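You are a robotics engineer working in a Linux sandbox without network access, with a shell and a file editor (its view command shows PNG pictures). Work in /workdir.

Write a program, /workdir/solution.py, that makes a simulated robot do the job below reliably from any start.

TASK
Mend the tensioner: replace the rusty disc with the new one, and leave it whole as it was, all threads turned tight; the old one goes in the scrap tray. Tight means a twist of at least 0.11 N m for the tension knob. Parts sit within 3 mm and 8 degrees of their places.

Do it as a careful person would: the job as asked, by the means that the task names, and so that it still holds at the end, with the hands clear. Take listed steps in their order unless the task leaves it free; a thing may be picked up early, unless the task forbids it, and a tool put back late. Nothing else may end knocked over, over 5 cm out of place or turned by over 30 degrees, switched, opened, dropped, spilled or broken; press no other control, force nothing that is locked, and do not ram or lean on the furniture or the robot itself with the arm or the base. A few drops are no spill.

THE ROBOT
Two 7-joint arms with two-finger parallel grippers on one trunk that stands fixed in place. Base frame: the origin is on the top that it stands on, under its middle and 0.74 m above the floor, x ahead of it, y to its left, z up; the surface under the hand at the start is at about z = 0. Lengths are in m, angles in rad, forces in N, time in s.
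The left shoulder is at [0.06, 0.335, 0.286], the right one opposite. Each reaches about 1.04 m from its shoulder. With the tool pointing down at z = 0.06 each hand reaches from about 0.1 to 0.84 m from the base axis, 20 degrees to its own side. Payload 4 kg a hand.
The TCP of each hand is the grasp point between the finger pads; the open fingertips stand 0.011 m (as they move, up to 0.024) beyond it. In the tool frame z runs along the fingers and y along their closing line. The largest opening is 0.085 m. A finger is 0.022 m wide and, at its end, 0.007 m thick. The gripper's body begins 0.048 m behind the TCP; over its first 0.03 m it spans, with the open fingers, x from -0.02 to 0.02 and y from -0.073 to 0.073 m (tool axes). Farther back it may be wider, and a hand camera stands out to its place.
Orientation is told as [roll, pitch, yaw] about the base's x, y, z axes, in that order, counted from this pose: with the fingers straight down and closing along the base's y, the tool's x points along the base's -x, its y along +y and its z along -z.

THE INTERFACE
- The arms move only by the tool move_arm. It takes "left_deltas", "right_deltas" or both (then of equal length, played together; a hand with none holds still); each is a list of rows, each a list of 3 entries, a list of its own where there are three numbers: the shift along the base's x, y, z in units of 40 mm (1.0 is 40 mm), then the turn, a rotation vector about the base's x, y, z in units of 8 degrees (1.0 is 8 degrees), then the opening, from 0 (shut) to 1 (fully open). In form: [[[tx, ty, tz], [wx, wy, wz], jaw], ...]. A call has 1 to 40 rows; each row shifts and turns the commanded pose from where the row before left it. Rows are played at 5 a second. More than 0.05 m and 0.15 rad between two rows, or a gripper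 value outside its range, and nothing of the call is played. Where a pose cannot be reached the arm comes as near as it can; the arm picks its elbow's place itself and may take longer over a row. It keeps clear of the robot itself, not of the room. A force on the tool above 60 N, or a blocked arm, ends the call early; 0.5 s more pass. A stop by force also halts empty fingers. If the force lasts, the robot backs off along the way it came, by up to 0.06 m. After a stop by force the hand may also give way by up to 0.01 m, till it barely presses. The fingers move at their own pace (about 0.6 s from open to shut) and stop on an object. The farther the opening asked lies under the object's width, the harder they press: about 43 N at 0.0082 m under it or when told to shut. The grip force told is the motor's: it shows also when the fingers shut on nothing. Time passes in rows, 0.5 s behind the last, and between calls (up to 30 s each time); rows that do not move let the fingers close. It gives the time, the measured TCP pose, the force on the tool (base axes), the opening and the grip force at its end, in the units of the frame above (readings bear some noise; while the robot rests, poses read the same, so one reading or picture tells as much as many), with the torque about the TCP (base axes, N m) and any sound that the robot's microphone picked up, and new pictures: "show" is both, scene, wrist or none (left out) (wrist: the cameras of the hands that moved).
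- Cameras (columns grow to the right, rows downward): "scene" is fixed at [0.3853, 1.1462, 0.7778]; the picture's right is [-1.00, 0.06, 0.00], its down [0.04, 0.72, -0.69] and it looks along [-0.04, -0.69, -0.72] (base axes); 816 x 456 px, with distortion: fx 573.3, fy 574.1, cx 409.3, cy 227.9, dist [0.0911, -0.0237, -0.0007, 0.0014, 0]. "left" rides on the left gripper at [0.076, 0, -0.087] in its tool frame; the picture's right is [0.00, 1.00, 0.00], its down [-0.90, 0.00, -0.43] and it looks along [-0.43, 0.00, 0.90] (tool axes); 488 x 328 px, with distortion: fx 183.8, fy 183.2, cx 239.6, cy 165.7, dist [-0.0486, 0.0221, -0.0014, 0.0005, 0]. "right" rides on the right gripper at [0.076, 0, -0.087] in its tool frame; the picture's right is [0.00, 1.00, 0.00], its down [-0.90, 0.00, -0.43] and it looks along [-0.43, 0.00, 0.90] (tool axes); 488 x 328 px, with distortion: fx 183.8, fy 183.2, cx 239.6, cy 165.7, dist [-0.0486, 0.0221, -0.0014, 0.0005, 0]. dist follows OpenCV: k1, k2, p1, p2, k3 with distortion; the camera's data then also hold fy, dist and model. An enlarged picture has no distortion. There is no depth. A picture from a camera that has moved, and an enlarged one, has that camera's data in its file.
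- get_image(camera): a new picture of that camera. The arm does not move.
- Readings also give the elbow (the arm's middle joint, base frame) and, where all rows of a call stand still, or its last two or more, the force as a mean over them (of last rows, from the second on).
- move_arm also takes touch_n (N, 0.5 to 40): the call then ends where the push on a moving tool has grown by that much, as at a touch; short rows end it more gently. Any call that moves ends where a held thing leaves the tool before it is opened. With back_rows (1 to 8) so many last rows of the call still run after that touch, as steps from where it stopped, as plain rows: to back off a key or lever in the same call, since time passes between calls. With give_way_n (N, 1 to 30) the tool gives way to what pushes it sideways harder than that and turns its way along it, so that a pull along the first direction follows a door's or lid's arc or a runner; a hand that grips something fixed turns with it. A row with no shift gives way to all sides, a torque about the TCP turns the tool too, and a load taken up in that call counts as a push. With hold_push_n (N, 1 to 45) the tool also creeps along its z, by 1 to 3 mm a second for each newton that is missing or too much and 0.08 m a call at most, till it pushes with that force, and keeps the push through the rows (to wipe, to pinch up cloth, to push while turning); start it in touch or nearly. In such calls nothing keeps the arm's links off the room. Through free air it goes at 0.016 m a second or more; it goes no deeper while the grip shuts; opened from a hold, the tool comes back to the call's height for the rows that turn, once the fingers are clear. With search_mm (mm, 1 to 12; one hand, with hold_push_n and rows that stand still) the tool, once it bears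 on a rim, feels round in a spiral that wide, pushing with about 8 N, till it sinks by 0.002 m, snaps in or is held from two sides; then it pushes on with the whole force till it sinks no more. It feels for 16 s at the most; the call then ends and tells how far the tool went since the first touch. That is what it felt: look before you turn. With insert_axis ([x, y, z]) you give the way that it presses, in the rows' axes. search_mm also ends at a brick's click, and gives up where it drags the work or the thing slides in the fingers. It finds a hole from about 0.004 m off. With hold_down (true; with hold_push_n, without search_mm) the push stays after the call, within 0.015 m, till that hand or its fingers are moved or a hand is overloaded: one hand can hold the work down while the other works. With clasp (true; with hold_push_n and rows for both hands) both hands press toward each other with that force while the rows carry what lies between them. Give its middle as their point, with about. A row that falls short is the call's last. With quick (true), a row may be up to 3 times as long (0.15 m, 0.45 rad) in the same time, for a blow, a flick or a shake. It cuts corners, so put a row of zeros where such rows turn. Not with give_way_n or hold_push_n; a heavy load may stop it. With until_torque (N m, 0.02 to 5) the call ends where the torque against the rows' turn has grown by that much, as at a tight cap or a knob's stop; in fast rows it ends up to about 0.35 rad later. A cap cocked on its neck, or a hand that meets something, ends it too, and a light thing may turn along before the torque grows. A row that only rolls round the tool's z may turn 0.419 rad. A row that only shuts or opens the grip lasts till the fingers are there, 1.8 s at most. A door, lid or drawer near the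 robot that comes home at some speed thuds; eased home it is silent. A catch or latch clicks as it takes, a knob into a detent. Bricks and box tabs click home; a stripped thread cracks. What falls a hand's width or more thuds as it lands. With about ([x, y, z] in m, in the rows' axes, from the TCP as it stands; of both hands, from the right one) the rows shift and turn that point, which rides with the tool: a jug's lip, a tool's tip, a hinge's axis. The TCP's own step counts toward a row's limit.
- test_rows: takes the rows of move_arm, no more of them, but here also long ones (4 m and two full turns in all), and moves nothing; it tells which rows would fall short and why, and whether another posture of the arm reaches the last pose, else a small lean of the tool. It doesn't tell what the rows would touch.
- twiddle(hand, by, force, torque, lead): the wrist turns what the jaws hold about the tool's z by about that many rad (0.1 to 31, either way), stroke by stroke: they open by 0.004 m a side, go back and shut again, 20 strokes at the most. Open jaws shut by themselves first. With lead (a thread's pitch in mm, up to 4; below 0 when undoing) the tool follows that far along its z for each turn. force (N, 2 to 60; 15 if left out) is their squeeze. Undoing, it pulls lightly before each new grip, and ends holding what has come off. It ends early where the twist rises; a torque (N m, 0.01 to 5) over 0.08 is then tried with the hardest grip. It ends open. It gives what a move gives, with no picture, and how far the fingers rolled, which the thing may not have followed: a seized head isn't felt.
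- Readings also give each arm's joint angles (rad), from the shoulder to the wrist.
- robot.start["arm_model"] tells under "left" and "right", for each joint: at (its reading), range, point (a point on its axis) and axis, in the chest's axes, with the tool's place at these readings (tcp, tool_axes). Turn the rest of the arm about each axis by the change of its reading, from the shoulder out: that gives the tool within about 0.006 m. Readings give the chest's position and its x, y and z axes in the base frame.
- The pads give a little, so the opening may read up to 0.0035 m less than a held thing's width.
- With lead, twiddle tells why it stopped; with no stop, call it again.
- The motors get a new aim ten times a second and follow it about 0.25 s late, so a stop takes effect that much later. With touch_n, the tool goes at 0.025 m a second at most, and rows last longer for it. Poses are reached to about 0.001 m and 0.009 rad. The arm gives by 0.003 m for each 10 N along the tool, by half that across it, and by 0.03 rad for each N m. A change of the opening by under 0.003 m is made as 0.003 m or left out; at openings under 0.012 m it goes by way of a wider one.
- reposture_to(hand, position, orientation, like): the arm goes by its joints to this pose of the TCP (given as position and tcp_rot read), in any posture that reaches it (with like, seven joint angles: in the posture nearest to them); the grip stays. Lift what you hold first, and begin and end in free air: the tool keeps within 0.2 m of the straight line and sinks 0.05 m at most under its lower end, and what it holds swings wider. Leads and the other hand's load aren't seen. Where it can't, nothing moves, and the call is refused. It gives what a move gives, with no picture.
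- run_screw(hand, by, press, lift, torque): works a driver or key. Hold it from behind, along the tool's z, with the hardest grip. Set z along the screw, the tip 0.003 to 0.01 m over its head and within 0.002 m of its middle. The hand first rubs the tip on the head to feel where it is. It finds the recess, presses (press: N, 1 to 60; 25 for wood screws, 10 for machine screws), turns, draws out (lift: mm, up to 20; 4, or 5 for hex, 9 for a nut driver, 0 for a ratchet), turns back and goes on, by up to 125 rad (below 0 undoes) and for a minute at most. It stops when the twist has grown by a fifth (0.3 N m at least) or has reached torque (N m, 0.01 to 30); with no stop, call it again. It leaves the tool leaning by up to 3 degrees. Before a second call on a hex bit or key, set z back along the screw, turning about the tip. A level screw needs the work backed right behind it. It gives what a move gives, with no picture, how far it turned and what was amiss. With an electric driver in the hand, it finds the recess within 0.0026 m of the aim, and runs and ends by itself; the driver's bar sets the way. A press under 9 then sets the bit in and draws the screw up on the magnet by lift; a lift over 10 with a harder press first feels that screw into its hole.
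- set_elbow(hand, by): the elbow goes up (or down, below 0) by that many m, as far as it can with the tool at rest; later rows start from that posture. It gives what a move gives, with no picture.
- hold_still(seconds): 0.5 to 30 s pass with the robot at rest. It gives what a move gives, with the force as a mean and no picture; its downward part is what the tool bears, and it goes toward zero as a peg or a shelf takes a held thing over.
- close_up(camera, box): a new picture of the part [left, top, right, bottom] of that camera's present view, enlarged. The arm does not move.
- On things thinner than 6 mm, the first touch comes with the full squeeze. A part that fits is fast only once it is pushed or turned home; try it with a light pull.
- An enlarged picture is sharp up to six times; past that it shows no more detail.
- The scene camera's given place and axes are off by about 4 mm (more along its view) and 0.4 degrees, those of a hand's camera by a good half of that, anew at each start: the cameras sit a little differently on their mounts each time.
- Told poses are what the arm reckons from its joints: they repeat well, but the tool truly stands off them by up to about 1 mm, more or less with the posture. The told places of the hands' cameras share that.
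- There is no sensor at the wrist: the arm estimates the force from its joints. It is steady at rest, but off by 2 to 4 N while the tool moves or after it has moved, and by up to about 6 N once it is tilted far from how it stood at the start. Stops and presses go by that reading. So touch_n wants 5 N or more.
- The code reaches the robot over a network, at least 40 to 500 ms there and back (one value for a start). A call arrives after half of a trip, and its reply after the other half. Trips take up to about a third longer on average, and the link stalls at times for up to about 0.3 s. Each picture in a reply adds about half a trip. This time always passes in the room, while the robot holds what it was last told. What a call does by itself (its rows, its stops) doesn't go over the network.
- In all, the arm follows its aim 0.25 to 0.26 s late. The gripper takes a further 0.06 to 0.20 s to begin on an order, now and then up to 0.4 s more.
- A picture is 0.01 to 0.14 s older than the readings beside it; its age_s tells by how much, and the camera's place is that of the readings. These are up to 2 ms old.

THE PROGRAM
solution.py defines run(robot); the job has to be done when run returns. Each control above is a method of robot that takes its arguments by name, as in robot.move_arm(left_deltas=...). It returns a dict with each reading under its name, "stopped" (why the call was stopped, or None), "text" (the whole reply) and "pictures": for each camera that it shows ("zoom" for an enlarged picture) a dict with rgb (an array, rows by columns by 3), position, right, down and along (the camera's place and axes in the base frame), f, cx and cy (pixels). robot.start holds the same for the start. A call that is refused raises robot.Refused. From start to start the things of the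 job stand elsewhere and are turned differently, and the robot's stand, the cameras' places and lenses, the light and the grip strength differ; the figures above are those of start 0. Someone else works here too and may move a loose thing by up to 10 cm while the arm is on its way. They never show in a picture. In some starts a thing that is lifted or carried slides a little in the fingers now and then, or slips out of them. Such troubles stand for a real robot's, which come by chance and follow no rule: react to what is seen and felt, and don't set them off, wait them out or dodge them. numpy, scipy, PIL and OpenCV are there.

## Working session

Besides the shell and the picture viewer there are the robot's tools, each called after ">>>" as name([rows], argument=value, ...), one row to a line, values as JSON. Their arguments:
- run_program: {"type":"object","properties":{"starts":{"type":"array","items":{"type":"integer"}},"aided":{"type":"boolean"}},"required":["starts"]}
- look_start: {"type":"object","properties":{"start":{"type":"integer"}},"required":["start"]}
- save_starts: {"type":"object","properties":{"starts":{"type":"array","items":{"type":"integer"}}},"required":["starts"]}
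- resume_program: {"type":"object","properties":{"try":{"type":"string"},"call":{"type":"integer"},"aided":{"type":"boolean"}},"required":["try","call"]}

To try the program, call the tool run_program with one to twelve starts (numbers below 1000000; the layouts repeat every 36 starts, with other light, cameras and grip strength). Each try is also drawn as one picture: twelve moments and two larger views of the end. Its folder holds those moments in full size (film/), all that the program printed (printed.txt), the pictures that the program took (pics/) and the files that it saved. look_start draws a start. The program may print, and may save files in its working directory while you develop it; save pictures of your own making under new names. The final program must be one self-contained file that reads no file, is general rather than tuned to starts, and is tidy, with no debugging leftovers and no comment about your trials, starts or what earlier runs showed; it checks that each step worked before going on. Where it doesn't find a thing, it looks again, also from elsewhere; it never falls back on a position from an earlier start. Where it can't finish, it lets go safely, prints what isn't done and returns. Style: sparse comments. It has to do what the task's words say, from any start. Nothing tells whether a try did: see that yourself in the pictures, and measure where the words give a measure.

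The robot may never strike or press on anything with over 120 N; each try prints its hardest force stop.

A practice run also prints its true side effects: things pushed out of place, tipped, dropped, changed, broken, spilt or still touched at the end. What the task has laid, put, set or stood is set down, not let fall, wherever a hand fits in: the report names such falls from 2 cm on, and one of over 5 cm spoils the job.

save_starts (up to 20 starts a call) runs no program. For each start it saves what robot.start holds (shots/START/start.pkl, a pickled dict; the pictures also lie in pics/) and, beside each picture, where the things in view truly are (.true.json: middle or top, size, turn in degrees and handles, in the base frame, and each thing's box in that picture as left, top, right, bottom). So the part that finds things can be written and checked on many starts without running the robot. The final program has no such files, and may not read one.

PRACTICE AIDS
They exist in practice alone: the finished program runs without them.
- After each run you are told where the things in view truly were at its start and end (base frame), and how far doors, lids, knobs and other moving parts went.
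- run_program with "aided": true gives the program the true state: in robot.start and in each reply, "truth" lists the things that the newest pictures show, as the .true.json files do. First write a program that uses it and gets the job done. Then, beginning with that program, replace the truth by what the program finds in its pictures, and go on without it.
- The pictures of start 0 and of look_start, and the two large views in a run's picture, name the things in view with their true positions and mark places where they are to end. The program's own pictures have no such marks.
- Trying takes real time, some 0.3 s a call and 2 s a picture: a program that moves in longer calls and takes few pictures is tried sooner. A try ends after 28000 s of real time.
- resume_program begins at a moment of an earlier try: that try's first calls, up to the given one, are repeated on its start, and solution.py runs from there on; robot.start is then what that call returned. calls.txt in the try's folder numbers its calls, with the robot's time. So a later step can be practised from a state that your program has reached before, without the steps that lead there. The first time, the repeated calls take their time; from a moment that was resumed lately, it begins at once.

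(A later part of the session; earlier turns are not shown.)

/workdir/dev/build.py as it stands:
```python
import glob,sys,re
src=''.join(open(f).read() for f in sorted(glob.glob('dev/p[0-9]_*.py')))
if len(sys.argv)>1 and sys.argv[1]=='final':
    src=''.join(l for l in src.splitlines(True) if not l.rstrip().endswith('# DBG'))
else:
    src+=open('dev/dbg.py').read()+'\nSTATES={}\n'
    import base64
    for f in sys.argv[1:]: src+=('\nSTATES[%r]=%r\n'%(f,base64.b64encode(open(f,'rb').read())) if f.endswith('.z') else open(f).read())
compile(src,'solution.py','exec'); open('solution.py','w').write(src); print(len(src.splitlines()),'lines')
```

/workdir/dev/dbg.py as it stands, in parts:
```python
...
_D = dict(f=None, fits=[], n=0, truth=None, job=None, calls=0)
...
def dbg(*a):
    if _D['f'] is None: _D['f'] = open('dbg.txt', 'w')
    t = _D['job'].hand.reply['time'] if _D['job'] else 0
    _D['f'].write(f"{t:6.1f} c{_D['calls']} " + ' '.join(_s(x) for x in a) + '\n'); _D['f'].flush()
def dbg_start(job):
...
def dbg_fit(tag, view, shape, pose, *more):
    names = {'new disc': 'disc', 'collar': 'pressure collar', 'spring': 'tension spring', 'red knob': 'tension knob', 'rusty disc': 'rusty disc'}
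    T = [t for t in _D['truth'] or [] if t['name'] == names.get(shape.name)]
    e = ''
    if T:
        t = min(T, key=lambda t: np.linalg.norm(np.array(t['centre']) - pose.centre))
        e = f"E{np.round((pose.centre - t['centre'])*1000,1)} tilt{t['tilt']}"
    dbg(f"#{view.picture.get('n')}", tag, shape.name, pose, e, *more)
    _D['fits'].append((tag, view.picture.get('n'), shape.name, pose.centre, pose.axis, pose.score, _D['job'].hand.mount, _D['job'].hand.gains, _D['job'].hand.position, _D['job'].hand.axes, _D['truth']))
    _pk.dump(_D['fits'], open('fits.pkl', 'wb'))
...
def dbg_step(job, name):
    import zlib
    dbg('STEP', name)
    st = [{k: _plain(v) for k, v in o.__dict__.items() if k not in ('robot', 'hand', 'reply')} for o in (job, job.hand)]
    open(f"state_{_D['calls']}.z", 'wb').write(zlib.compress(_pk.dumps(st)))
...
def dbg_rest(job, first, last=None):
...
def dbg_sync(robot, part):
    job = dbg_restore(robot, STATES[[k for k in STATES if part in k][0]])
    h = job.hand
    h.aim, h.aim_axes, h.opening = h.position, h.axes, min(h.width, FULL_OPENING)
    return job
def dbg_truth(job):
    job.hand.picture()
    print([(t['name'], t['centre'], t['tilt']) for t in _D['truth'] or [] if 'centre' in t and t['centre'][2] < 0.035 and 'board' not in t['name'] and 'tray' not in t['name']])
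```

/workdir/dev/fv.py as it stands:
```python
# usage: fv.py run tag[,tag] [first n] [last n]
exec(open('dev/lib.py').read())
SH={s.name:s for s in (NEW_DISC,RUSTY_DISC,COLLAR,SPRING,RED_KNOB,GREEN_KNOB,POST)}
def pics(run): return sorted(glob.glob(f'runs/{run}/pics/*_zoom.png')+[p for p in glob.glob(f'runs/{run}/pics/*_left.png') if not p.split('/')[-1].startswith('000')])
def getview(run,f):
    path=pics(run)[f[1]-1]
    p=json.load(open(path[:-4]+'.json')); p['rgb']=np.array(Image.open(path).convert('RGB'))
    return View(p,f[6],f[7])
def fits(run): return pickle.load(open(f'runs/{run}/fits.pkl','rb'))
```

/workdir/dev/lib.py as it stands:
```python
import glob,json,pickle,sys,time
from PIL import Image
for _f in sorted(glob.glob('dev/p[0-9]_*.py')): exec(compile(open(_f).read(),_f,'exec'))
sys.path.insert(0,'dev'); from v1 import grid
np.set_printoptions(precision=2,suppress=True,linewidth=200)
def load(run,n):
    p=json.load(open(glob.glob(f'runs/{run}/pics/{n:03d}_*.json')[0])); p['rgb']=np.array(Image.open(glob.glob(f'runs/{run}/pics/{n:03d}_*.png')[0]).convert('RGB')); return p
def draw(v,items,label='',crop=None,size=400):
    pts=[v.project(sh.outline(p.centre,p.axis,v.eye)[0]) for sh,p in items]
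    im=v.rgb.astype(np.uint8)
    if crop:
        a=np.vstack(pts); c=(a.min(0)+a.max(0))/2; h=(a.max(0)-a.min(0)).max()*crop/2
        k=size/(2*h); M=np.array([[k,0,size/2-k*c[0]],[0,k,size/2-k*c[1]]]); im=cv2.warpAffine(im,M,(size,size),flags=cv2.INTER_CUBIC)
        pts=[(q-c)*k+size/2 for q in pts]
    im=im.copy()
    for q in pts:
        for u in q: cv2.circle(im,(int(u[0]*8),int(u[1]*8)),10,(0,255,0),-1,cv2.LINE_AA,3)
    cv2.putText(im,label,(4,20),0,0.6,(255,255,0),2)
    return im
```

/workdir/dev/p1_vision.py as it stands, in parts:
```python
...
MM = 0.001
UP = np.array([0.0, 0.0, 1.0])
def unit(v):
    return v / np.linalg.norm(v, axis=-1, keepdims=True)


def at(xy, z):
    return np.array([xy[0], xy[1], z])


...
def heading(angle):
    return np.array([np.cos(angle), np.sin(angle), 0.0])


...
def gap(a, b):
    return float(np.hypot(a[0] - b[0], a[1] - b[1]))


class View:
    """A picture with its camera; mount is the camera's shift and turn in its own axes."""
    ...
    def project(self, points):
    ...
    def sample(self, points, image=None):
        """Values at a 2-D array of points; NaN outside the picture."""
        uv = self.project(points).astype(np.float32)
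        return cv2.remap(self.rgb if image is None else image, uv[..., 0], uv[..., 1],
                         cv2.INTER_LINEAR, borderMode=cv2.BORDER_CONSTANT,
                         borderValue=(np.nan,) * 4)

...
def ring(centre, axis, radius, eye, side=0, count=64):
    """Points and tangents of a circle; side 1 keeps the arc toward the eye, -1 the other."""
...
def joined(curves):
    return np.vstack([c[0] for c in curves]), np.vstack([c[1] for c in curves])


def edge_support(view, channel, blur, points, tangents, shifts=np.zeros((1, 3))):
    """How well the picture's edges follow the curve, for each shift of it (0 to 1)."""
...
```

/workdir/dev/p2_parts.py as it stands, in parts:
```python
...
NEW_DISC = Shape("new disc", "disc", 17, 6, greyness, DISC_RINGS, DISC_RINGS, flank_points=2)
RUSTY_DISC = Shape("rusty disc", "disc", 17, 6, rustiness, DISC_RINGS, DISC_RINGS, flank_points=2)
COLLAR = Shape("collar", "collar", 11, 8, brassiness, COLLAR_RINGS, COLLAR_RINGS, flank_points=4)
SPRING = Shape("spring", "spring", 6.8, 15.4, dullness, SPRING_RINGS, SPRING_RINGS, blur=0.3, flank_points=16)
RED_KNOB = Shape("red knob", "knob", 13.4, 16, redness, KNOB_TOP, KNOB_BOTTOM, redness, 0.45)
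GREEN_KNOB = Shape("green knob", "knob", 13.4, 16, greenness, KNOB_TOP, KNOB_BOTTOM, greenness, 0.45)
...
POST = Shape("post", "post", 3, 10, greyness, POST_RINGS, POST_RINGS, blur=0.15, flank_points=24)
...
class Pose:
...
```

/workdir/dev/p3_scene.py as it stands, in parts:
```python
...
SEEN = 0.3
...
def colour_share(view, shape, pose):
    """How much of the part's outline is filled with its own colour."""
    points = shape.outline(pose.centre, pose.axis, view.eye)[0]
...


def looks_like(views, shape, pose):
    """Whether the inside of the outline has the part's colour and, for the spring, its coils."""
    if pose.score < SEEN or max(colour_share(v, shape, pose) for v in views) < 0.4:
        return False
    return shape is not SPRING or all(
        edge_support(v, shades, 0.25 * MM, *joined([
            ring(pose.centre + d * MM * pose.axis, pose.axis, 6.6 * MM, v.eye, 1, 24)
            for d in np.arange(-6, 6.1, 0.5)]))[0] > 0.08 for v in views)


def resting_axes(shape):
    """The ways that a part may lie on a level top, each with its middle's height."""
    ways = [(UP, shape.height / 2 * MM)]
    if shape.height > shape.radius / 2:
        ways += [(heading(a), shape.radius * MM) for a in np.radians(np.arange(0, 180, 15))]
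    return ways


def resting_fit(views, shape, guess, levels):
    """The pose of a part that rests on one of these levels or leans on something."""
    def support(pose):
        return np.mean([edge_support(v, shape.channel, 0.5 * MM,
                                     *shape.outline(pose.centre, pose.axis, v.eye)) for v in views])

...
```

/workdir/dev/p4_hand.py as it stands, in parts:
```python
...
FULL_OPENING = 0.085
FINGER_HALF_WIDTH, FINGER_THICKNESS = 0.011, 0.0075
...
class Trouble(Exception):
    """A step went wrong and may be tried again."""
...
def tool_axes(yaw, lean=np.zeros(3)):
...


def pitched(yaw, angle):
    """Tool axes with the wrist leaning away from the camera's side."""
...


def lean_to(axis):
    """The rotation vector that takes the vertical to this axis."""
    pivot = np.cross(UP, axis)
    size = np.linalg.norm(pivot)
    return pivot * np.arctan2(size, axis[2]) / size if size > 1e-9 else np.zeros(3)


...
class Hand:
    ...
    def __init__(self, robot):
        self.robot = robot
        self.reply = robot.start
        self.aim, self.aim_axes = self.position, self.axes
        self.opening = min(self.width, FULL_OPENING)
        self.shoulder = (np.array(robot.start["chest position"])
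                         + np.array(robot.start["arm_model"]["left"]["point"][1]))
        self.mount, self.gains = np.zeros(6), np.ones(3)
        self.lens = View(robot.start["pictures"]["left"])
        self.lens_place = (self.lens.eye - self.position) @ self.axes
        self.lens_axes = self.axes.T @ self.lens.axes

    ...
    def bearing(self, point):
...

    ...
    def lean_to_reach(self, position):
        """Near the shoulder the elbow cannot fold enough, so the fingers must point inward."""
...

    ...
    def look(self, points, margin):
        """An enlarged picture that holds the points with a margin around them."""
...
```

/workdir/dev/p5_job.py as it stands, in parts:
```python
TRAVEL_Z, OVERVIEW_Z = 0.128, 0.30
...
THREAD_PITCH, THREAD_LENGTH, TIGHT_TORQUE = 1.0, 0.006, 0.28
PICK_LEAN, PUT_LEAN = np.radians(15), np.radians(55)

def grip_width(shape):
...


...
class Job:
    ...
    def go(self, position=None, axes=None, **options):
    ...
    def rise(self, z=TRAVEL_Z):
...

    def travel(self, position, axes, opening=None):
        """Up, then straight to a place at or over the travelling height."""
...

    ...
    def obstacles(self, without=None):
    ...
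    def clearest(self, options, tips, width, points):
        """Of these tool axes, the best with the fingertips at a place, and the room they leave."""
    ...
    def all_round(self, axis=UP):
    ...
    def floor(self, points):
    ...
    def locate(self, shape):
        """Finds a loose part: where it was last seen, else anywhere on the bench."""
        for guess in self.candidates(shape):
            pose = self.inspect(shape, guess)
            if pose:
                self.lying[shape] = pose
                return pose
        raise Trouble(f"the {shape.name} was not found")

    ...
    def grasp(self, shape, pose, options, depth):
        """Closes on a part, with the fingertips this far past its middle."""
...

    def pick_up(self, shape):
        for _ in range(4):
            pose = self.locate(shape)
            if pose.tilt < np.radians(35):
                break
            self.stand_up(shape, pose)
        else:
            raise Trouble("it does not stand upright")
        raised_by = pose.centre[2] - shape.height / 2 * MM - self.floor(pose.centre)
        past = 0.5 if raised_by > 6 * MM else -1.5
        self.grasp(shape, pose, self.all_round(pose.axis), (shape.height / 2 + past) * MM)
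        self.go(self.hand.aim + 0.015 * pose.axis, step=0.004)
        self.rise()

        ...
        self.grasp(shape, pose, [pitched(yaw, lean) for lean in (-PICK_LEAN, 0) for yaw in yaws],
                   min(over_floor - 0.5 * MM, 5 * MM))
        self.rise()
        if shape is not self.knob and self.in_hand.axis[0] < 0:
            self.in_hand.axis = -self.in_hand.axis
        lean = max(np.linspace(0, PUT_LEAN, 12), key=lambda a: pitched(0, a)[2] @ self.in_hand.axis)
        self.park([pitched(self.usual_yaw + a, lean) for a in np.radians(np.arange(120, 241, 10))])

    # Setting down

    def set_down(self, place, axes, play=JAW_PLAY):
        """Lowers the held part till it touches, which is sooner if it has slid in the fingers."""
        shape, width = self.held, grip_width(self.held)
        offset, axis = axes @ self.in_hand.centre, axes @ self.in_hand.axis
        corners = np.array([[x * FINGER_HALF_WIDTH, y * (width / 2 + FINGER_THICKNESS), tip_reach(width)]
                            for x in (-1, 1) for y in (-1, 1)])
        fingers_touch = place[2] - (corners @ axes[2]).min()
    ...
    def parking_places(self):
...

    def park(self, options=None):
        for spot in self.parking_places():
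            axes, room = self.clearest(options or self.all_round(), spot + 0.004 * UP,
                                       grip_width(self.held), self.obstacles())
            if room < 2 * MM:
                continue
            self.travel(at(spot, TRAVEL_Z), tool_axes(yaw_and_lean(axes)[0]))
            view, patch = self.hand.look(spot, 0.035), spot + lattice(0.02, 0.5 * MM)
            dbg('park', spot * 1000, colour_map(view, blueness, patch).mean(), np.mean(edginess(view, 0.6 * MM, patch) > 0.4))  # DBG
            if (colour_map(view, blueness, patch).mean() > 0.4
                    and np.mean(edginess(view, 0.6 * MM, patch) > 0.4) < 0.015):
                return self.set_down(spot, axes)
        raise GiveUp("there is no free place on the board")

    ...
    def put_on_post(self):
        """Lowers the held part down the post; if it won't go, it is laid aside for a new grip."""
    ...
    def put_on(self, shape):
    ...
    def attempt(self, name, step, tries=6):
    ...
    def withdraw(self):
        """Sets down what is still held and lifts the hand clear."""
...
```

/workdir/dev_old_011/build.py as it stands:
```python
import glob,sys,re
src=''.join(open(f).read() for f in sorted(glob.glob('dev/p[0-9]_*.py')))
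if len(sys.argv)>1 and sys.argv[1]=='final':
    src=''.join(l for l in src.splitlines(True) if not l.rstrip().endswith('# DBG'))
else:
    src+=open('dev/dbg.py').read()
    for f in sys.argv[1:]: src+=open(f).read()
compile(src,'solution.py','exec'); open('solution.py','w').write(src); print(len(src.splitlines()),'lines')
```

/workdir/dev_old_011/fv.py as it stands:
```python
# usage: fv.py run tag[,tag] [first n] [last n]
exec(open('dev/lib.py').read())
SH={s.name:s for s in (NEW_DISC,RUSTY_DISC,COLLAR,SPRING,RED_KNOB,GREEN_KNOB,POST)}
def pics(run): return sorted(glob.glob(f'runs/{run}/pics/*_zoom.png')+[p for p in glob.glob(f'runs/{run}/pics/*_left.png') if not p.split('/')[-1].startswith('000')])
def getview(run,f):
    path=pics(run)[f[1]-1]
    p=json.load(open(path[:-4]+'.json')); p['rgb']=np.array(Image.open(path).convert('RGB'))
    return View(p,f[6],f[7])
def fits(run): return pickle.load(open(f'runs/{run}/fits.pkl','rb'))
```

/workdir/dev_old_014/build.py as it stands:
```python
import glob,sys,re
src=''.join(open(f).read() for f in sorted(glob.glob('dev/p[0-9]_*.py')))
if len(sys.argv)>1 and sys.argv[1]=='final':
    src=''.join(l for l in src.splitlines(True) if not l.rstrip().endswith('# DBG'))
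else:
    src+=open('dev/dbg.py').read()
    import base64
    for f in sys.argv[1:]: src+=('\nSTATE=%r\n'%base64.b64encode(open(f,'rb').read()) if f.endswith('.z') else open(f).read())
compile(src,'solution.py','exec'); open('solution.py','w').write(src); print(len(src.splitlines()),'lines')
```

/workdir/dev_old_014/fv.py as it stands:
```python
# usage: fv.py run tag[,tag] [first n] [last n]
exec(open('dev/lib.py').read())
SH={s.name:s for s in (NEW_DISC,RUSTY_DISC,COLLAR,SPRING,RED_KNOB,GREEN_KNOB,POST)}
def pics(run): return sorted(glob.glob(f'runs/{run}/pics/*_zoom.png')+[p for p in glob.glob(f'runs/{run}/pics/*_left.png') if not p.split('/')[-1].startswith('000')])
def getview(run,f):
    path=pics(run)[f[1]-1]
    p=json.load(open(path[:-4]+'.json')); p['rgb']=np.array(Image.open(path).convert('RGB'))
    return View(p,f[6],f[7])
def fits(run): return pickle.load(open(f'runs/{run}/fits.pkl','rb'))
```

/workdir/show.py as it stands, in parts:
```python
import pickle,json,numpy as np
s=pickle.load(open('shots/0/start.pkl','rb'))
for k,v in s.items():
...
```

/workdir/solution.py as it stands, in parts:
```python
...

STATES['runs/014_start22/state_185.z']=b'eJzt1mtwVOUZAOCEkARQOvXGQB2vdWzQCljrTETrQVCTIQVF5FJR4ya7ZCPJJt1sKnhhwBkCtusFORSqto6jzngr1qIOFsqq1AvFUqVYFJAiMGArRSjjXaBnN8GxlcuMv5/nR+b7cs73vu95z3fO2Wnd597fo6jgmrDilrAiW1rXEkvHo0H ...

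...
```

View /workdir/pics/a.png

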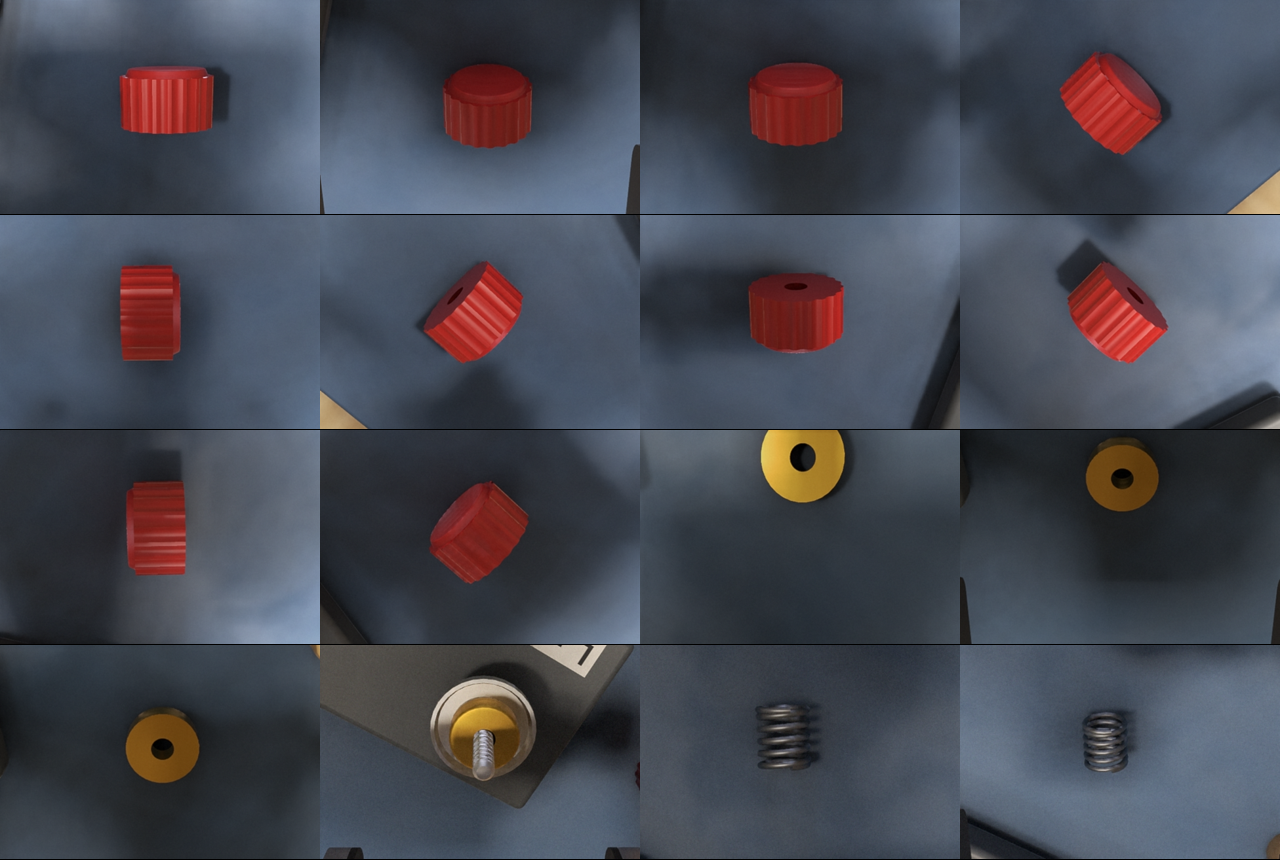

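```bash
cd /workdir && cat > /tmp/t.py <<'EOF'
exec(open('dev/fv.py').read())
def coils(v,pose):
    return edge_support(v, shades, 0.25 * MM, *joined([ring(pose.centre + d * MM * pose.axis, pose.axis, 6.6 * MM, v.eye, 1, 24) for d in np.arange(-6, 6.1, 0.5)]))[0]
for run in ['019_start22','014_start22','014_start31','014_start20','014_start30']:
    for f in fits(run):
        if f[2]=='spring' and f[0] in('inspect','near'):
            v=getview(run,f); p=Pose(f[3],f[4],f[5])
            print(run,f[0],f[1],'tilt %.0f s%.2f coil %.2f col %.2f'%(np.degrees(p.tilt),p.score,coils(v,p),colour_share(v,SPRING,p)))
def hole(view,pose):
    face = pose.centre + np.sign((view.eye - pose.centre) @ pose.axis) * 8 * MM * pose.axis
    light = view.sample(np.array([ring(face, pose.axis, r * MM, view.eye)[0] for r in (0.5,1.5,2.5,3.5,6,7,8)])).max(-1)
    return np.percentile(light[:4],5)/np.median(light[4:])
for run in ['020_start23','014_start22','014_start31','014_start20','014_start30','014_start51']:
    for f in fits(run):
        if 'knob' in f[2] and f[0] in('inspect','near'):
            v=getview(run,f); p=Pose(f[3],f[4],f[5])
            print(run,f[0],f[1],'face %.2f hole %.2f'%(unit(v.eye-p.centre)@p.axis,hole(v,p)))
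EOF
python3 /tmp/t.py
```

```text
019_start22 inspect 2 tilt 90 s0.29 coil 0.00 col 0.00
019_start22 inspect 3 tilt 90 s0.29 coil 0.23 col 0.53
019_start22 inspect 5 tilt 90 s0.32 coil 0.19 col 0.49
019_start22 inspect 6 tilt 90 s0.32 coil 0.21 col 0.42
019_start22 near 7 tilt 90 s0.38 coil 0.27 col 0.10
019_start22 near 8 tilt 90 s0.39 coil 0.28 col 0.39
019_start22 inspect 15 tilt 90 s0.31 coil 0.00 col 0.00
019_start22 inspect 16 tilt 90 s0.31 coil 0.22 col 0.58
019_start22 near 17 tilt 90 s0.37 coil 0.28 col 0.14
019_start22 near 18 tilt 90 s0.38 coil 0.28 col 0.32
019_start22 inspect 25 tilt 90 s0.28 coil 0.00 col 0.00
019_start22 inspect 26 tilt 90 s0.28 coil 0.22 col 0.65
019_start22 inspect 28 tilt 90 s0.31 coil 0.19 col 0.67
019_start22 inspect 29 tilt 90 s0.31 coil 0.23 col 0.53
019_start22 near 30 tilt 90 s0.34 coil 0.28 col 0.16
019_start22 near 31 tilt 90 s0.37 coil 0.28 col 0.40
014_start22 near 12 tilt 0 s0.46 coil 0.25 col 0.81
014_start22 near 13 tilt 0 s0.41 coil 0.27 col 0.69
014_start22 inspect 39 tilt 0 s0.43 coil 0.28 col 0.57
014_start22 inspect 40 tilt 0 s0.43 coil 0.28 col 0.79
014_start22 near 41 tilt 0 s0.47 coil 0.23 col 0.77
014_start22 near 42 tilt 0 s0.43 coil 0.27 col 0.61
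014_start31 near 14 tilt 0 s0.46 coil 0.21 col 0.88
014_start31 near 15 tilt 0 s0.26 coil 0.19 col 0.68
014_start31 inspect 41 tilt 0 s0.45 coil 0.33 col 0.69
014_start31 inspect 42 tilt 0 s0.45 coil 0.26 col 0.79
014_start31 near 43 tilt 0 s0.49 coil 0.21 col 0.88
014_start31 near 44 tilt 0 s0.39 coil 0.23 col 0.69
014_start20 near 12 tilt 0 s0.46 coil 0.23 col 0.85
014_start20 near 13 tilt 0 s0.34 coil 0.26 col 0.81
014_start20 inspect 16 tilt 0 s0.49 coil 0.37 col 0.68
014_start20 inspect 17 tilt 0 s0.49 coil 0.18 col 0.84
014_start20 inspect 48 tilt 0 s0.49 coil 0.35 col 0.67
014_start20 inspect 49 tilt 0 s0.49 coil 0.16 col 0.79
014_start20 near 50 tilt 0 s0.48 coil 0.21 col 0.89
014_start20 near 51 tilt 0 s0.41 coil 0.24 col 0.85
014_start30 near 12 tilt 0 s0.45 coil 0.23 col 0.83
014_start30 near 13 tilt 0 s0.37 coil 0.26 col 0.80
014_start30 inspect 39 tilt 0 s0.48 coil 0.37 col 0.58
014_start30 inspect 40 tilt 0 s0.48 coil 0.22 col 0.83
014_start30 near 41 tilt 0 s0.49 coil 0.19 col 0.82
014_start30 near 42 tilt 0 s0.42 coil 0.25 col 0.83
020_start23 inspect 2 face 0.27 hole 0.95
020_start23 inspect 3 face 0.20 hole 0.77
020_start23 near 4 face 0.56 hole 0.91
020_start23 near 5 face 0.46 hole 0.93
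020_start23 near 6 face 0.35 hole 0.97
020_start23 near 7 face 0.11 hole 1.02
020_start23 near 8 face -0.14 hole 0.69
020_start23 near 9 face -0.26 hole 0.46
020_start23 near 10 face -0.16 hole 0.44
020_start23 near 11 face 0.09 hole 0.84
014_start22 inspect 46 face 0.99 hole 0.95
014_start22 inspect 47 face 0.88 hole 0.97
014_start22 near 48 face 0.85 hole 0.87
014_start22 near 49 face 0.80 hole 0.88
014_start31 inspect 48 face 0.99 hole 0.97
014_start31 inspect 49 face 0.88 hole 0.99
014_start31 near 50 face 0.86 hole 0.91
014_start31 near 51 face 0.81 hole 0.93
014_start20 inspect 55 face 0.99 hole 1.00
014_start20 inspect 56 face 0.88 hole 1.00
014_start20 near 57 face 0.85 hole 0.99
014_start20 near 58 face 0.80 hole 0.99
014_start30 inspect 46 face 1.00 hole 0.97
014_start30 inspect 47 face 0.89 hole 1.00
014_start30 near 48 face 0.86 hole 0.90
014_start30 near 49 face 0.82 hole 0.94
014_start51 inspect 46 face 0.99 hole 0.96
014_start51 inspect 47 face 0.88 hole 0.97
014_start51 near 48 face 0.86 hole 0.91
014_start51 near 49 face 0.81 hole 0.91
014_start51 inspect 51 face 0.99 hole 0.97
014_start51 inspect 52 face 0.88 hole 0.97
014_start51 near 53 face 0.86 hole 0.92
014_start51 near 54 face 0.81 hole 0.91
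```

```bash
cd /workdir && cat > /tmp/t.py <<'EOF'
exec(open('dev/fv.py').read())
run='019_start22'
print(pics(run)[:8])
ims=[]
for f in fits(run):
    if f[2]=='spring' and f[1] in (2,3,5,6,7,15,16,25):
        v=getview(run,f); p=Pose(f[3],f[4],f[5])
        print(f[1],v.project(p.centre),v.eye,v.focal,v.middle)
        ims.append(draw(v,[(SPRING,p)],str(f[1]),crop=2.5,size=300))
Image.fromarray(np.vstack([np.hstack(ims[:4]),np.hstack(ims[4:8])])).save('pics/a.png')
EOF
python3 /tmp/t.py
```

```text
['runs/019_start22/pics/234_left.png', 'runs/019_start22/pics/237_zoom.png', 'runs/019_start22/pics/241_zoom.png', 'runs/019_start22/pics/244_zoom.png', 'runs/019_start22/pics/247_zoom.png', 'runs/019_start22/pics/250_zoom.png', 'runs/019_start22/pics/253_zoom.png', 'runs/019_start22/pics/257_zoom.png']
2 [ 284.12 -466.17] [0.32 0.66 0.21] [827.9 827.9] [244.5 203. ]
3 [217.69 140.58] [0.28 0.71 0.21] [1091.7 1091.7] [244.6 552.5]
5 [234.75 181.61] [0.26 0.73 0.23] [434.9 434.9] [243.2 295.1]
6 [247.62 168.18] [0.27 0.71 0.21] [1072.2 1072.2] [244.6 542.6]
7 [245.86 167.41] [0.21 0.77 0.21] [1085.2 1085.2] [244.6 111.1]
15 [ 308.29 -456.28] [0.32 0.66 0.21] [839.5 839.5] [246.8 205.9]
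16 [243.65 158.42] [0.28 0.71 0.21] [1091.7 1091.7] [244.6 552.5]
25 [ 309.16 -450.77] [0.32 0.66 0.21] [827.9 827.9] [242.2 203. ]
```

View /workdir/pics/a.png

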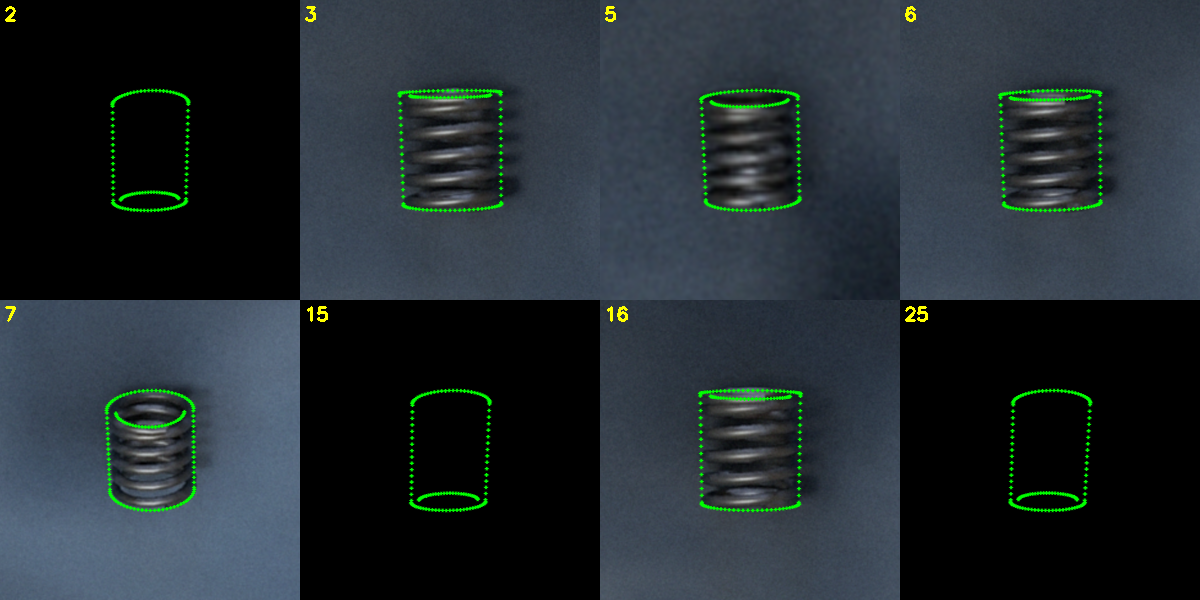

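```bash
cd /workdir && python3 - <<'EOF'
import pickle
s=pickle.load(open('shots/0/start.pkl','rb'))
print(s['arm_model']['left']['range'])
import re
p='dev/p5_job.py'; t=open(p).read()
def rep(a,b):
    global t
    assert t.count(a)==1,(t.count(a),a)
    t=t.replace(a,b)
rep("PICK_LEAN, PUT_LEAN = np.radians(15), np.radians(55)","TOPPLED, PICK_LEAN, PUT_LEAN = np.radians([35, 15, 65])")
a=t.index("    def pick_up(self, shape):"); b=t.index("    # Setting down")
t=t[:a]+'''    def which_way_up(self, pose):
        """The knob's pose with the axis toward its closed top."""
        yaw = self.usual_yaw if pose.tilt < TOPPLED else facing(pose.axis)
        place = at(pose.centre - 0.02 * heading(yaw), TRAVEL_Z)
        self.travel(place, tool_axes(yaw, self.hand.lean_to_reach(place)))
        view = self.hand.look(pose.centre, 0.025)
        dbg_fit('way up', view, self.knob, pose, shows_hole(view, self.knob, pose))  # DBG
        return Pose(pose.centre, -pose.axis, pose.score) if shows_hole(view, self.knob, pose) else pose

    def pick_up(self, shape):
        """A toppled part is taken with the hand leaning, so that it can be stood up."""
        pose = self.locate(shape)
        if shape is self.knob:
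            pose = self.which_way_up(pose)
        over_floor = pose.centre[2] - self.floor(pose.centre)
        if pose.tilt < TOPPLED:
            past = 0.5 if over_floor > (shape.height / 2 + 6) * MM else -1.5
            self.grasp(shape, pose, self.all_round(pose.axis), (shape.height / 2 + past) * MM)
            self.go(self.hand.aim + 0.015 * pose.axis, step=0.004)
        else:
            yaws = [facing(pose.axis)] + [facing(-pose.axis)] * (shape is not self.knob)
            if pose.tilt > np.pi - TOPPLED:
                yaws = np.radians(np.arange(0, 360, 10))
            self.grasp(shape, pose, [pitched(yaw, -PICK_LEAN) for yaw in yaws],
                       min(over_floor - FINGER_HALF_WIDTH * np.sin(PICK_LEAN) - 0.5 * MM, 5 * MM))
            if shape is not self.knob and self.in_hand.axis[0] < 0:
                self.in_hand.axis = -self.in_hand.axis
        self.rise()

    def fetch(self, shape):
        """Gets the part upright into the hand; a toppled one is first stood on the board."""
        for _ in range(4):
            if not self.held:
                self.pick_up(shape)
            if self.in_hand.axis[2] < -0.98:
                return
            self.park(max(np.linspace(0, PUT_LEAN, 14), key=lambda a: pitched(0, a)[2] @ self.in_hand.axis))
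        raise Trouble("it does not stand upright")

'''+t[b:]
rep('''    def park(self, options=None):
        for spot in self.parking_places():
            axes, room = self.clearest(options or self.all_round(), spot + 0.004 * UP,
                                       grip_width(self.held), self.obstacles())
''','''    def park(self, lean=0.0):
        """Sets the held part on a free spot; a leaning wrist has to be out to the side."""
        for spot in self.parking_places():
            sideways = self.hand.bearing(spot) + np.radians(np.arange(80, 125, 10))
            options = [pitched(yaw, lean) for yaw in sideways] if lean else self.all_round()
            axes, room = self.clearest(options, spot + 0.004 * UP, grip_width(self.held), self.obstacles())
''')
rep('''            if pose:
                return pose
            self.pick_up(shape)
        self.put_on_post()''','''            if pose:
                return pose
        self.fetch(shape)
        self.put_on_post()''')
open(p,'w').write(t)

p='dev/p4_hand.py'; t=open(p).read()
rep('''def lean_to(axis):''','''def facing(axis):
    """The yaw that puts the camera on the side to which the axis points."""
    return float(np.arctan2(-axis[1], -axis[0]))


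def lean_to(axis):''')
open(p,'w').write(t)

p='dev/p3_scene.py'; t=open(p).read()
a=t.index("def looks_like("); b=t.index("def resting_axes(")
t=t[:a]+'''def looks_like(views, shape, pose):
    """Whether the outline fits and holds the part's colour and, for the spring, its coils."""
    dbg('colour', [colour_share(v, shape, pose) for v in views])  # DBG
    if max(colour_share(v, shape, pose) for v in views) < 0.35:
        return False
    if shape is not SPRING:
        return pose.score > SEEN
    coils = [edge_support(v, shades, 0.25 * MM, *joined([
        ring(pose.centre + d * MM * pose.axis, pose.axis, 6.6 * MM, v.eye, 1, 24)
        for d in np.arange(-6, 6.1, 0.5)]))[0] for v in views]
    dbg('coils', coils)  # DBG
    return min(coils) > 0.08 and pose.score + np.mean(coils) > 1.4 * SEEN


def shows_hole(view, shape, pose):
    """Whether the face to which the axis points has a dark middle."""
    face = pose.centre + shape.height / 2 * MM * pose.axis
    light = view.sample(np.array([ring(face, pose.axis, r * MM, view.eye)[0]
                                  for r in (0.5, 1.5, 2.5, 3.5, 6, 7, 8)])).max(-1)
    return np.percentile(light[:4], 5) < 0.6 * np.median(light[4:])


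'''+t[b:]
open(p,'w').write(t)

p='dev/dbg.py'; t=open(p).read()
rep("T = [t for t in _D['truth'] or [] if t['name'] == names.get(shape.name)]","T = [t for t in _D['truth'] or [] if t['name'] == names.get(shape.name) and 'centre' in t]")
open(p,'w').write(t)
EOF
cat > dev/fv.py <<'EOF'
exec(open('dev/lib.py').read())
SH={s.name:s for s in (NEW_DISC,RUSTY_DISC,COLLAR,SPRING,RED_KNOB,GREEN_KNOB,POST)}
def pics(run):
    fs=sorted(glob.glob(f'runs/{run}/pics/*_zoom.png')+glob.glob(f'runs/{run}/pics/*_left.png'),key=lambda p:int(p.split('/')[-1].split('_')[0]))
    return fs[1:] if fs[0].endswith('_left.png') or 'zoomstart' in run else fs
def getpic(run,n,mount=np.zeros(6),gains=np.ones(3)):
    path=pics(run)[n-1]
    p=json.load(open(path[:-4]+'.json')); p['rgb']=np.array(Image.open(path).convert('RGB'))
    return View(p,mount,gains)
def getview(run,f): return getpic(run,f[1],f[6],f[7])
def fits(run): return pickle.load(open(f'runs/{run}/fits.pkl','rb'))
EOF
python3 - <<'EOF'
exec(open('/workdir/dev/fv.py').read())
def hole(view,pose):
    face = pose.centre + np.sign((view.eye - pose.centre) @ pose.axis) * 8 * MM * pose.axis
    light = view.sample(np.array([ring(face, pose.axis, r * MM, view.eye)[0] for r in (0.5,1.5,2.5,3.5,6,7,8)])).max(-1)
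    return np.percentile(light[:4],5)/np.median(light[4:])
for run in ['020_start23']:
    print(pics(run)[:2])
    for f in fits(run):
        if 'knob' in f[2] and f[0] in('inspect','near'):
            v=getview(run,f); p=Pose(f[3],f[4],f[5])
            print(run,f[0],f[1],'face %.2f hole %.2f'%(unit(v.eye-p.centre)@p.axis,hole(v,p)))
EOF
```

```text
[[-3.05433, 3.05433], [-2.19911, 2.19911], [-3.05433, 3.05433], [0.03491, 2.53073], [-3.05433, 3.05433], [-2.04204, 2.04204], [-3.05433, 3.05433]]
['runs/020_start23/pics/270_left.png', 'runs/020_start23/pics/273_zoom.png']
020_start23 inspect 2 face 0.20 hole 0.77
020_start23 inspect 3 face 0.56 hole 0.92
020_start23 near 4 face 0.46 hole 0.92
020_start23 near 5 face 0.36 hole 0.96
020_start23 near 6 face 0.10 hole 0.92
020_start23 near 7 face -0.15 hole 0.60
020_start23 near 8 face -0.26 hole 0.50
020_start23 near 9 face -0.15 hole 0.58
020_start23 near 10 face 0.09 hole 0.83
020_start23 near 11 face 0.35 hole 0.93
```

```bash
cd /workdir && sed -i 's/pose.centre - 0.02 \* heading(yaw), TRAVEL_Z/pose.centre - 0.05 * heading(yaw), TRAVEL_Z/' dev/p5_job.py && sed -i 's/< 0.6 \* np.median(light\[4:\])/< 0.7 * np.median(light[4:])/' dev/p3_scene.py && cat > dev/h3.py <<'EOF'

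def run(robot):
    t = round(robot.start['time'])
    if t == 505:
        job = dbg_sync(robot, 'start22')
        dbg_rest(job, 'putting on the spring')
    else:
        job = dbg_sync(robot, 'start23')
        job.attempt('knob', lambda: job.put_on(job.knob))
    dbg_truth(job)
EOF
python3 dev/build.py dev/h3.py runs/014_start22/state_185.z runs/014_start23/state_216.z
```

```text
1447 lines
```

>>> resume_program(try="016_start22", call=212, aided=true)

```text
start 22: the program ran to its end; ended at 595 s after 63 calls; force stops 0; side effects: none; picture: runs/022_start22/film.png
truly, at the start (base frame, m): tensioner plate middle [0.321, 0.615, 0.045], turned -164.0 degrees; disc middle [0.367, 0.711, 0.024], turned -135.0 degrees; pressure collar middle [0.362, 0.618, 0.051], turned -164.0 degrees; disc middle [0.285, 0.596, 0.044], turned -164.0 degrees; pressure collar middle [0.285, 0.596, 0.051], turned -164.0 degrees; tension knob middle [0.362, 0.618, 0.078], turned -164.0 degrees; tension knob middle [0.285, 0.596, 0.078], turned -164.0 degrees; rusty disc middle [0.362, 0.618, 0.044], turned -164.0 degrees; scrap top [0.22, 0.483, 0.013], turned 165.0 degrees; tensioner leaflet middle [0.413, 0.302, 0.133], turned -132.0 degrees; scrap tray middle [0.22, 0.483, 0.02], turned 165.0 degrees; repair board middle [0.277, 0.576, 0.016], turned -135.0 degrees
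truly, at the end (base frame, m): tensioner plate middle [0.321, 0.615, 0.045], turned -164.0 degrees; disc middle [0.362, 0.617, 0.044], turned -134.0 degrees; pressure collar middle [0.363, 0.618, 0.051], turned -164.0 degrees; tension spring middle [0.362, 0.617, 0.063], turned -163.0 degrees; disc middle [0.285, 0.596, 0.044], turned -164.0 degrees; pressure collar middle [0.285, 0.596, 0.051], turned -164.0 degrees; tension knob middle [0.439, 0.649, 0.017], turned -152.0 degrees; tension knob middle [0.285, 0.596, 0.078], turned -164.0 degrees; rusty disc middle [0.217, 0.482, 0.016], turned 166.0 degrees; scrap top [0.22, 0.483, 0.013], turned 165.0 degrees; repair board middle [0.277, 0.576, 0.016], turned -135.0 degrees; scrap tray middle [0.22, 0.483, 0.02], turned 165.0 degrees; tensioner leaflet middle [0.413, 0.302, 0.133], turned -132.0 degrees
ok
[('tension knob', [0.439, 0.649, 0.017], 0), ('rusty disc', [0.217, 0.482, 0.016], 0)]
```

>>> resume_program(try="017_start23", call=243, aided=true)

```text
start 23: the program ran to its end; ended at 642 s after 67 calls; force stops 0; side effects: none; picture: runs/023_start23/film.png
truly, at the start (base frame, m): tensioner plate middle [0.389, 0.554, 0.045], turned -148.0 degrees; disc middle [0.434, 0.65, 0.024], turned -134.0 degrees; pressure collar middle [0.427, 0.568, 0.051], turned -148.0 degrees; disc middle [0.359, 0.526, 0.044], turned -148.0 degrees; pressure collar middle [0.359, 0.526, 0.051], turned -148.0 degrees; tension knob middle [0.427, 0.568, 0.078], turned -148.0 degrees; tension knob middle [0.359, 0.526, 0.078], turned -148.0 degrees; rusty disc middle [0.427, 0.568, 0.044], turned -148.0 degrees; scrap top [0.266, 0.401, 0.013], turned -145.0 degrees; tensioner leaflet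 middle [0.458, 0.224, 0.133], turned -140.0 degrees; repair board middle [0.344, 0.515, 0.016], turned -134.0 degrees; scrap tray middle [0.266, 0.401, 0.02], turned -145.0 degrees
truly, at the end (base frame, m): tensioner plate middle [0.39, 0.553, 0.045], turned -149.0 degrees; disc middle [0.429, 0.567, 0.044], turned -116.0 degrees; pressure collar middle [0.428, 0.568, 0.051], turned -150.0 degrees; disc middle [0.36, 0.526, 0.044], turned -149.0 degrees; pressure collar middle [0.36, 0.526, 0.051], turned -149.0 degrees; tension knob middle [0.428, 0.567, 0.084], turned -106.0 degrees; tension knob middle [0.36, 0.526, 0.078], turned -149.0 degrees; rusty disc middle [0.268, 0.403, 0.016], turned -149.0 degrees; scrap top [0.266, 0.401, 0.013], turned -145.0 degrees; repair board middle [0.344, 0.515, 0.016], turned -134.0 degrees; scrap tray middle [0.266, 0.401, 0.02], turned -145.0 degrees; tensioner leaflet middle [0.458, 0.224, 0.133], turned -140.0 degrees
[('rusty disc', [0.268, 0.403, 0.016], 0)]
```

```bash
cd /workdir && cat > dev/h_drop.py <<'EOF'

DROP_SEED = 1
def run(robot):
    job = Job(robot)
    dbg_start(job)
    rng = np.random.default_rng([DROP_SEED, int(abs(robot.start['left_position'][0] * 1e5)), int(robot.start['pictures']['left']['rgb'].sum() % 10007)])
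    plan = dict(left=None, count={}, watch=None, step=None)
    take, play, pic = job.take_hold, job.hand.play, globals()['dbg_picture']
    names = {'new disc': 'disc', 'collar': 'pressure collar', 'spring': 'tension spring', 'red knob': 'tension knob', 'green knob': 'tension knob', 'rusty disc': 'rusty disc'}
    def take_hold(shape, pose):
        take(shape, pose)
        first = plan['step'] not in plan['count']
        plan['count'][plan['step']] = 1
        plan['left'] = rng.uniform(0.05, 0.22) if first else None
    def new_play(path, options):
        h = job.hand
        if job.held and plan['left'] is not None:
            d = np.cumsum([np.linalg.norm(b[0] - a[0]) for a, b in zip(path, path[1:])])
            k = int(np.searchsorted(d, plan['left']))
            plan['left'] -= d[-1]
            if k < len(d):
                plan['left'] = None
                path = path[:k + 2]
                rows = [[((b[0] - a[0]) / 0.04).tolist(), (Rotation.from_matrix(b[1] @ a[1].T).as_rotvec() / np.radians(8)).tolist(), h.opening / FULL_OPENING] for a, b in zip(path, path[1:])]
                for r in rows[-2:]: r[2] = (h.opening + 0.016) / FULL_OPENING
                rows += [[[0, 0, 0], [0, 0, 0], rows[-1][2]]] * 3 + [[[0, 0, 0], [0, 0, 0], h.opening / FULL_OPENING]] * 3
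                h.reply = h.robot.move_arm(left_deltas=rows)
                h.aim, h.aim_axes = path[-1]
                dbg('DROP', job.held.name, h.position * 1000, 'from post %.0f' % (gap(h.position, job.post) * 1000))
                plan['watch'] = job.held
                return False
        return play(path, options)
    def watch(h, reply):
        pic(h, reply)
        s = plan['watch']
        if s and _D['truth']:
            T = [t for t in _D['truth'] if t['name'] == names[s.name] and 'centre' in t and gap(t['centre'], job.other_post) > 0.004]
            if T:
                dbg('LANDED', s.name, T[0]['centre'], 'tilt', T[0]['tilt'], 'from post %.0f' % (gap(T[0]['centre'], job.post) * 1000))
                plan['watch'] = None
    job.take_hold, job.hand.play, globals()['dbg_picture'] = take_hold, new_play, watch
    steps = job.steps()[:-1] + [('putting on the knob', lambda: job.put_on(job.knob))]
    import builtins
    real, globals()['print'] = builtins.print, lambda *a: None
    try:
        job.attempt("finding the board", job.find_the_board)
        while steps:
            plan['step'] = steps[0][0]
            dbg_step(job, steps[0][0])
            job.attempt(*steps[0])
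            steps.pop(0)
        real('all ok')
    except GiveUp as reason:
        real('GAVE UP', steps[0][0], reason)
    job.withdraw()
EOF
python3 dev/build.py dev/h_drop.py
```

```text
1488 lines
```

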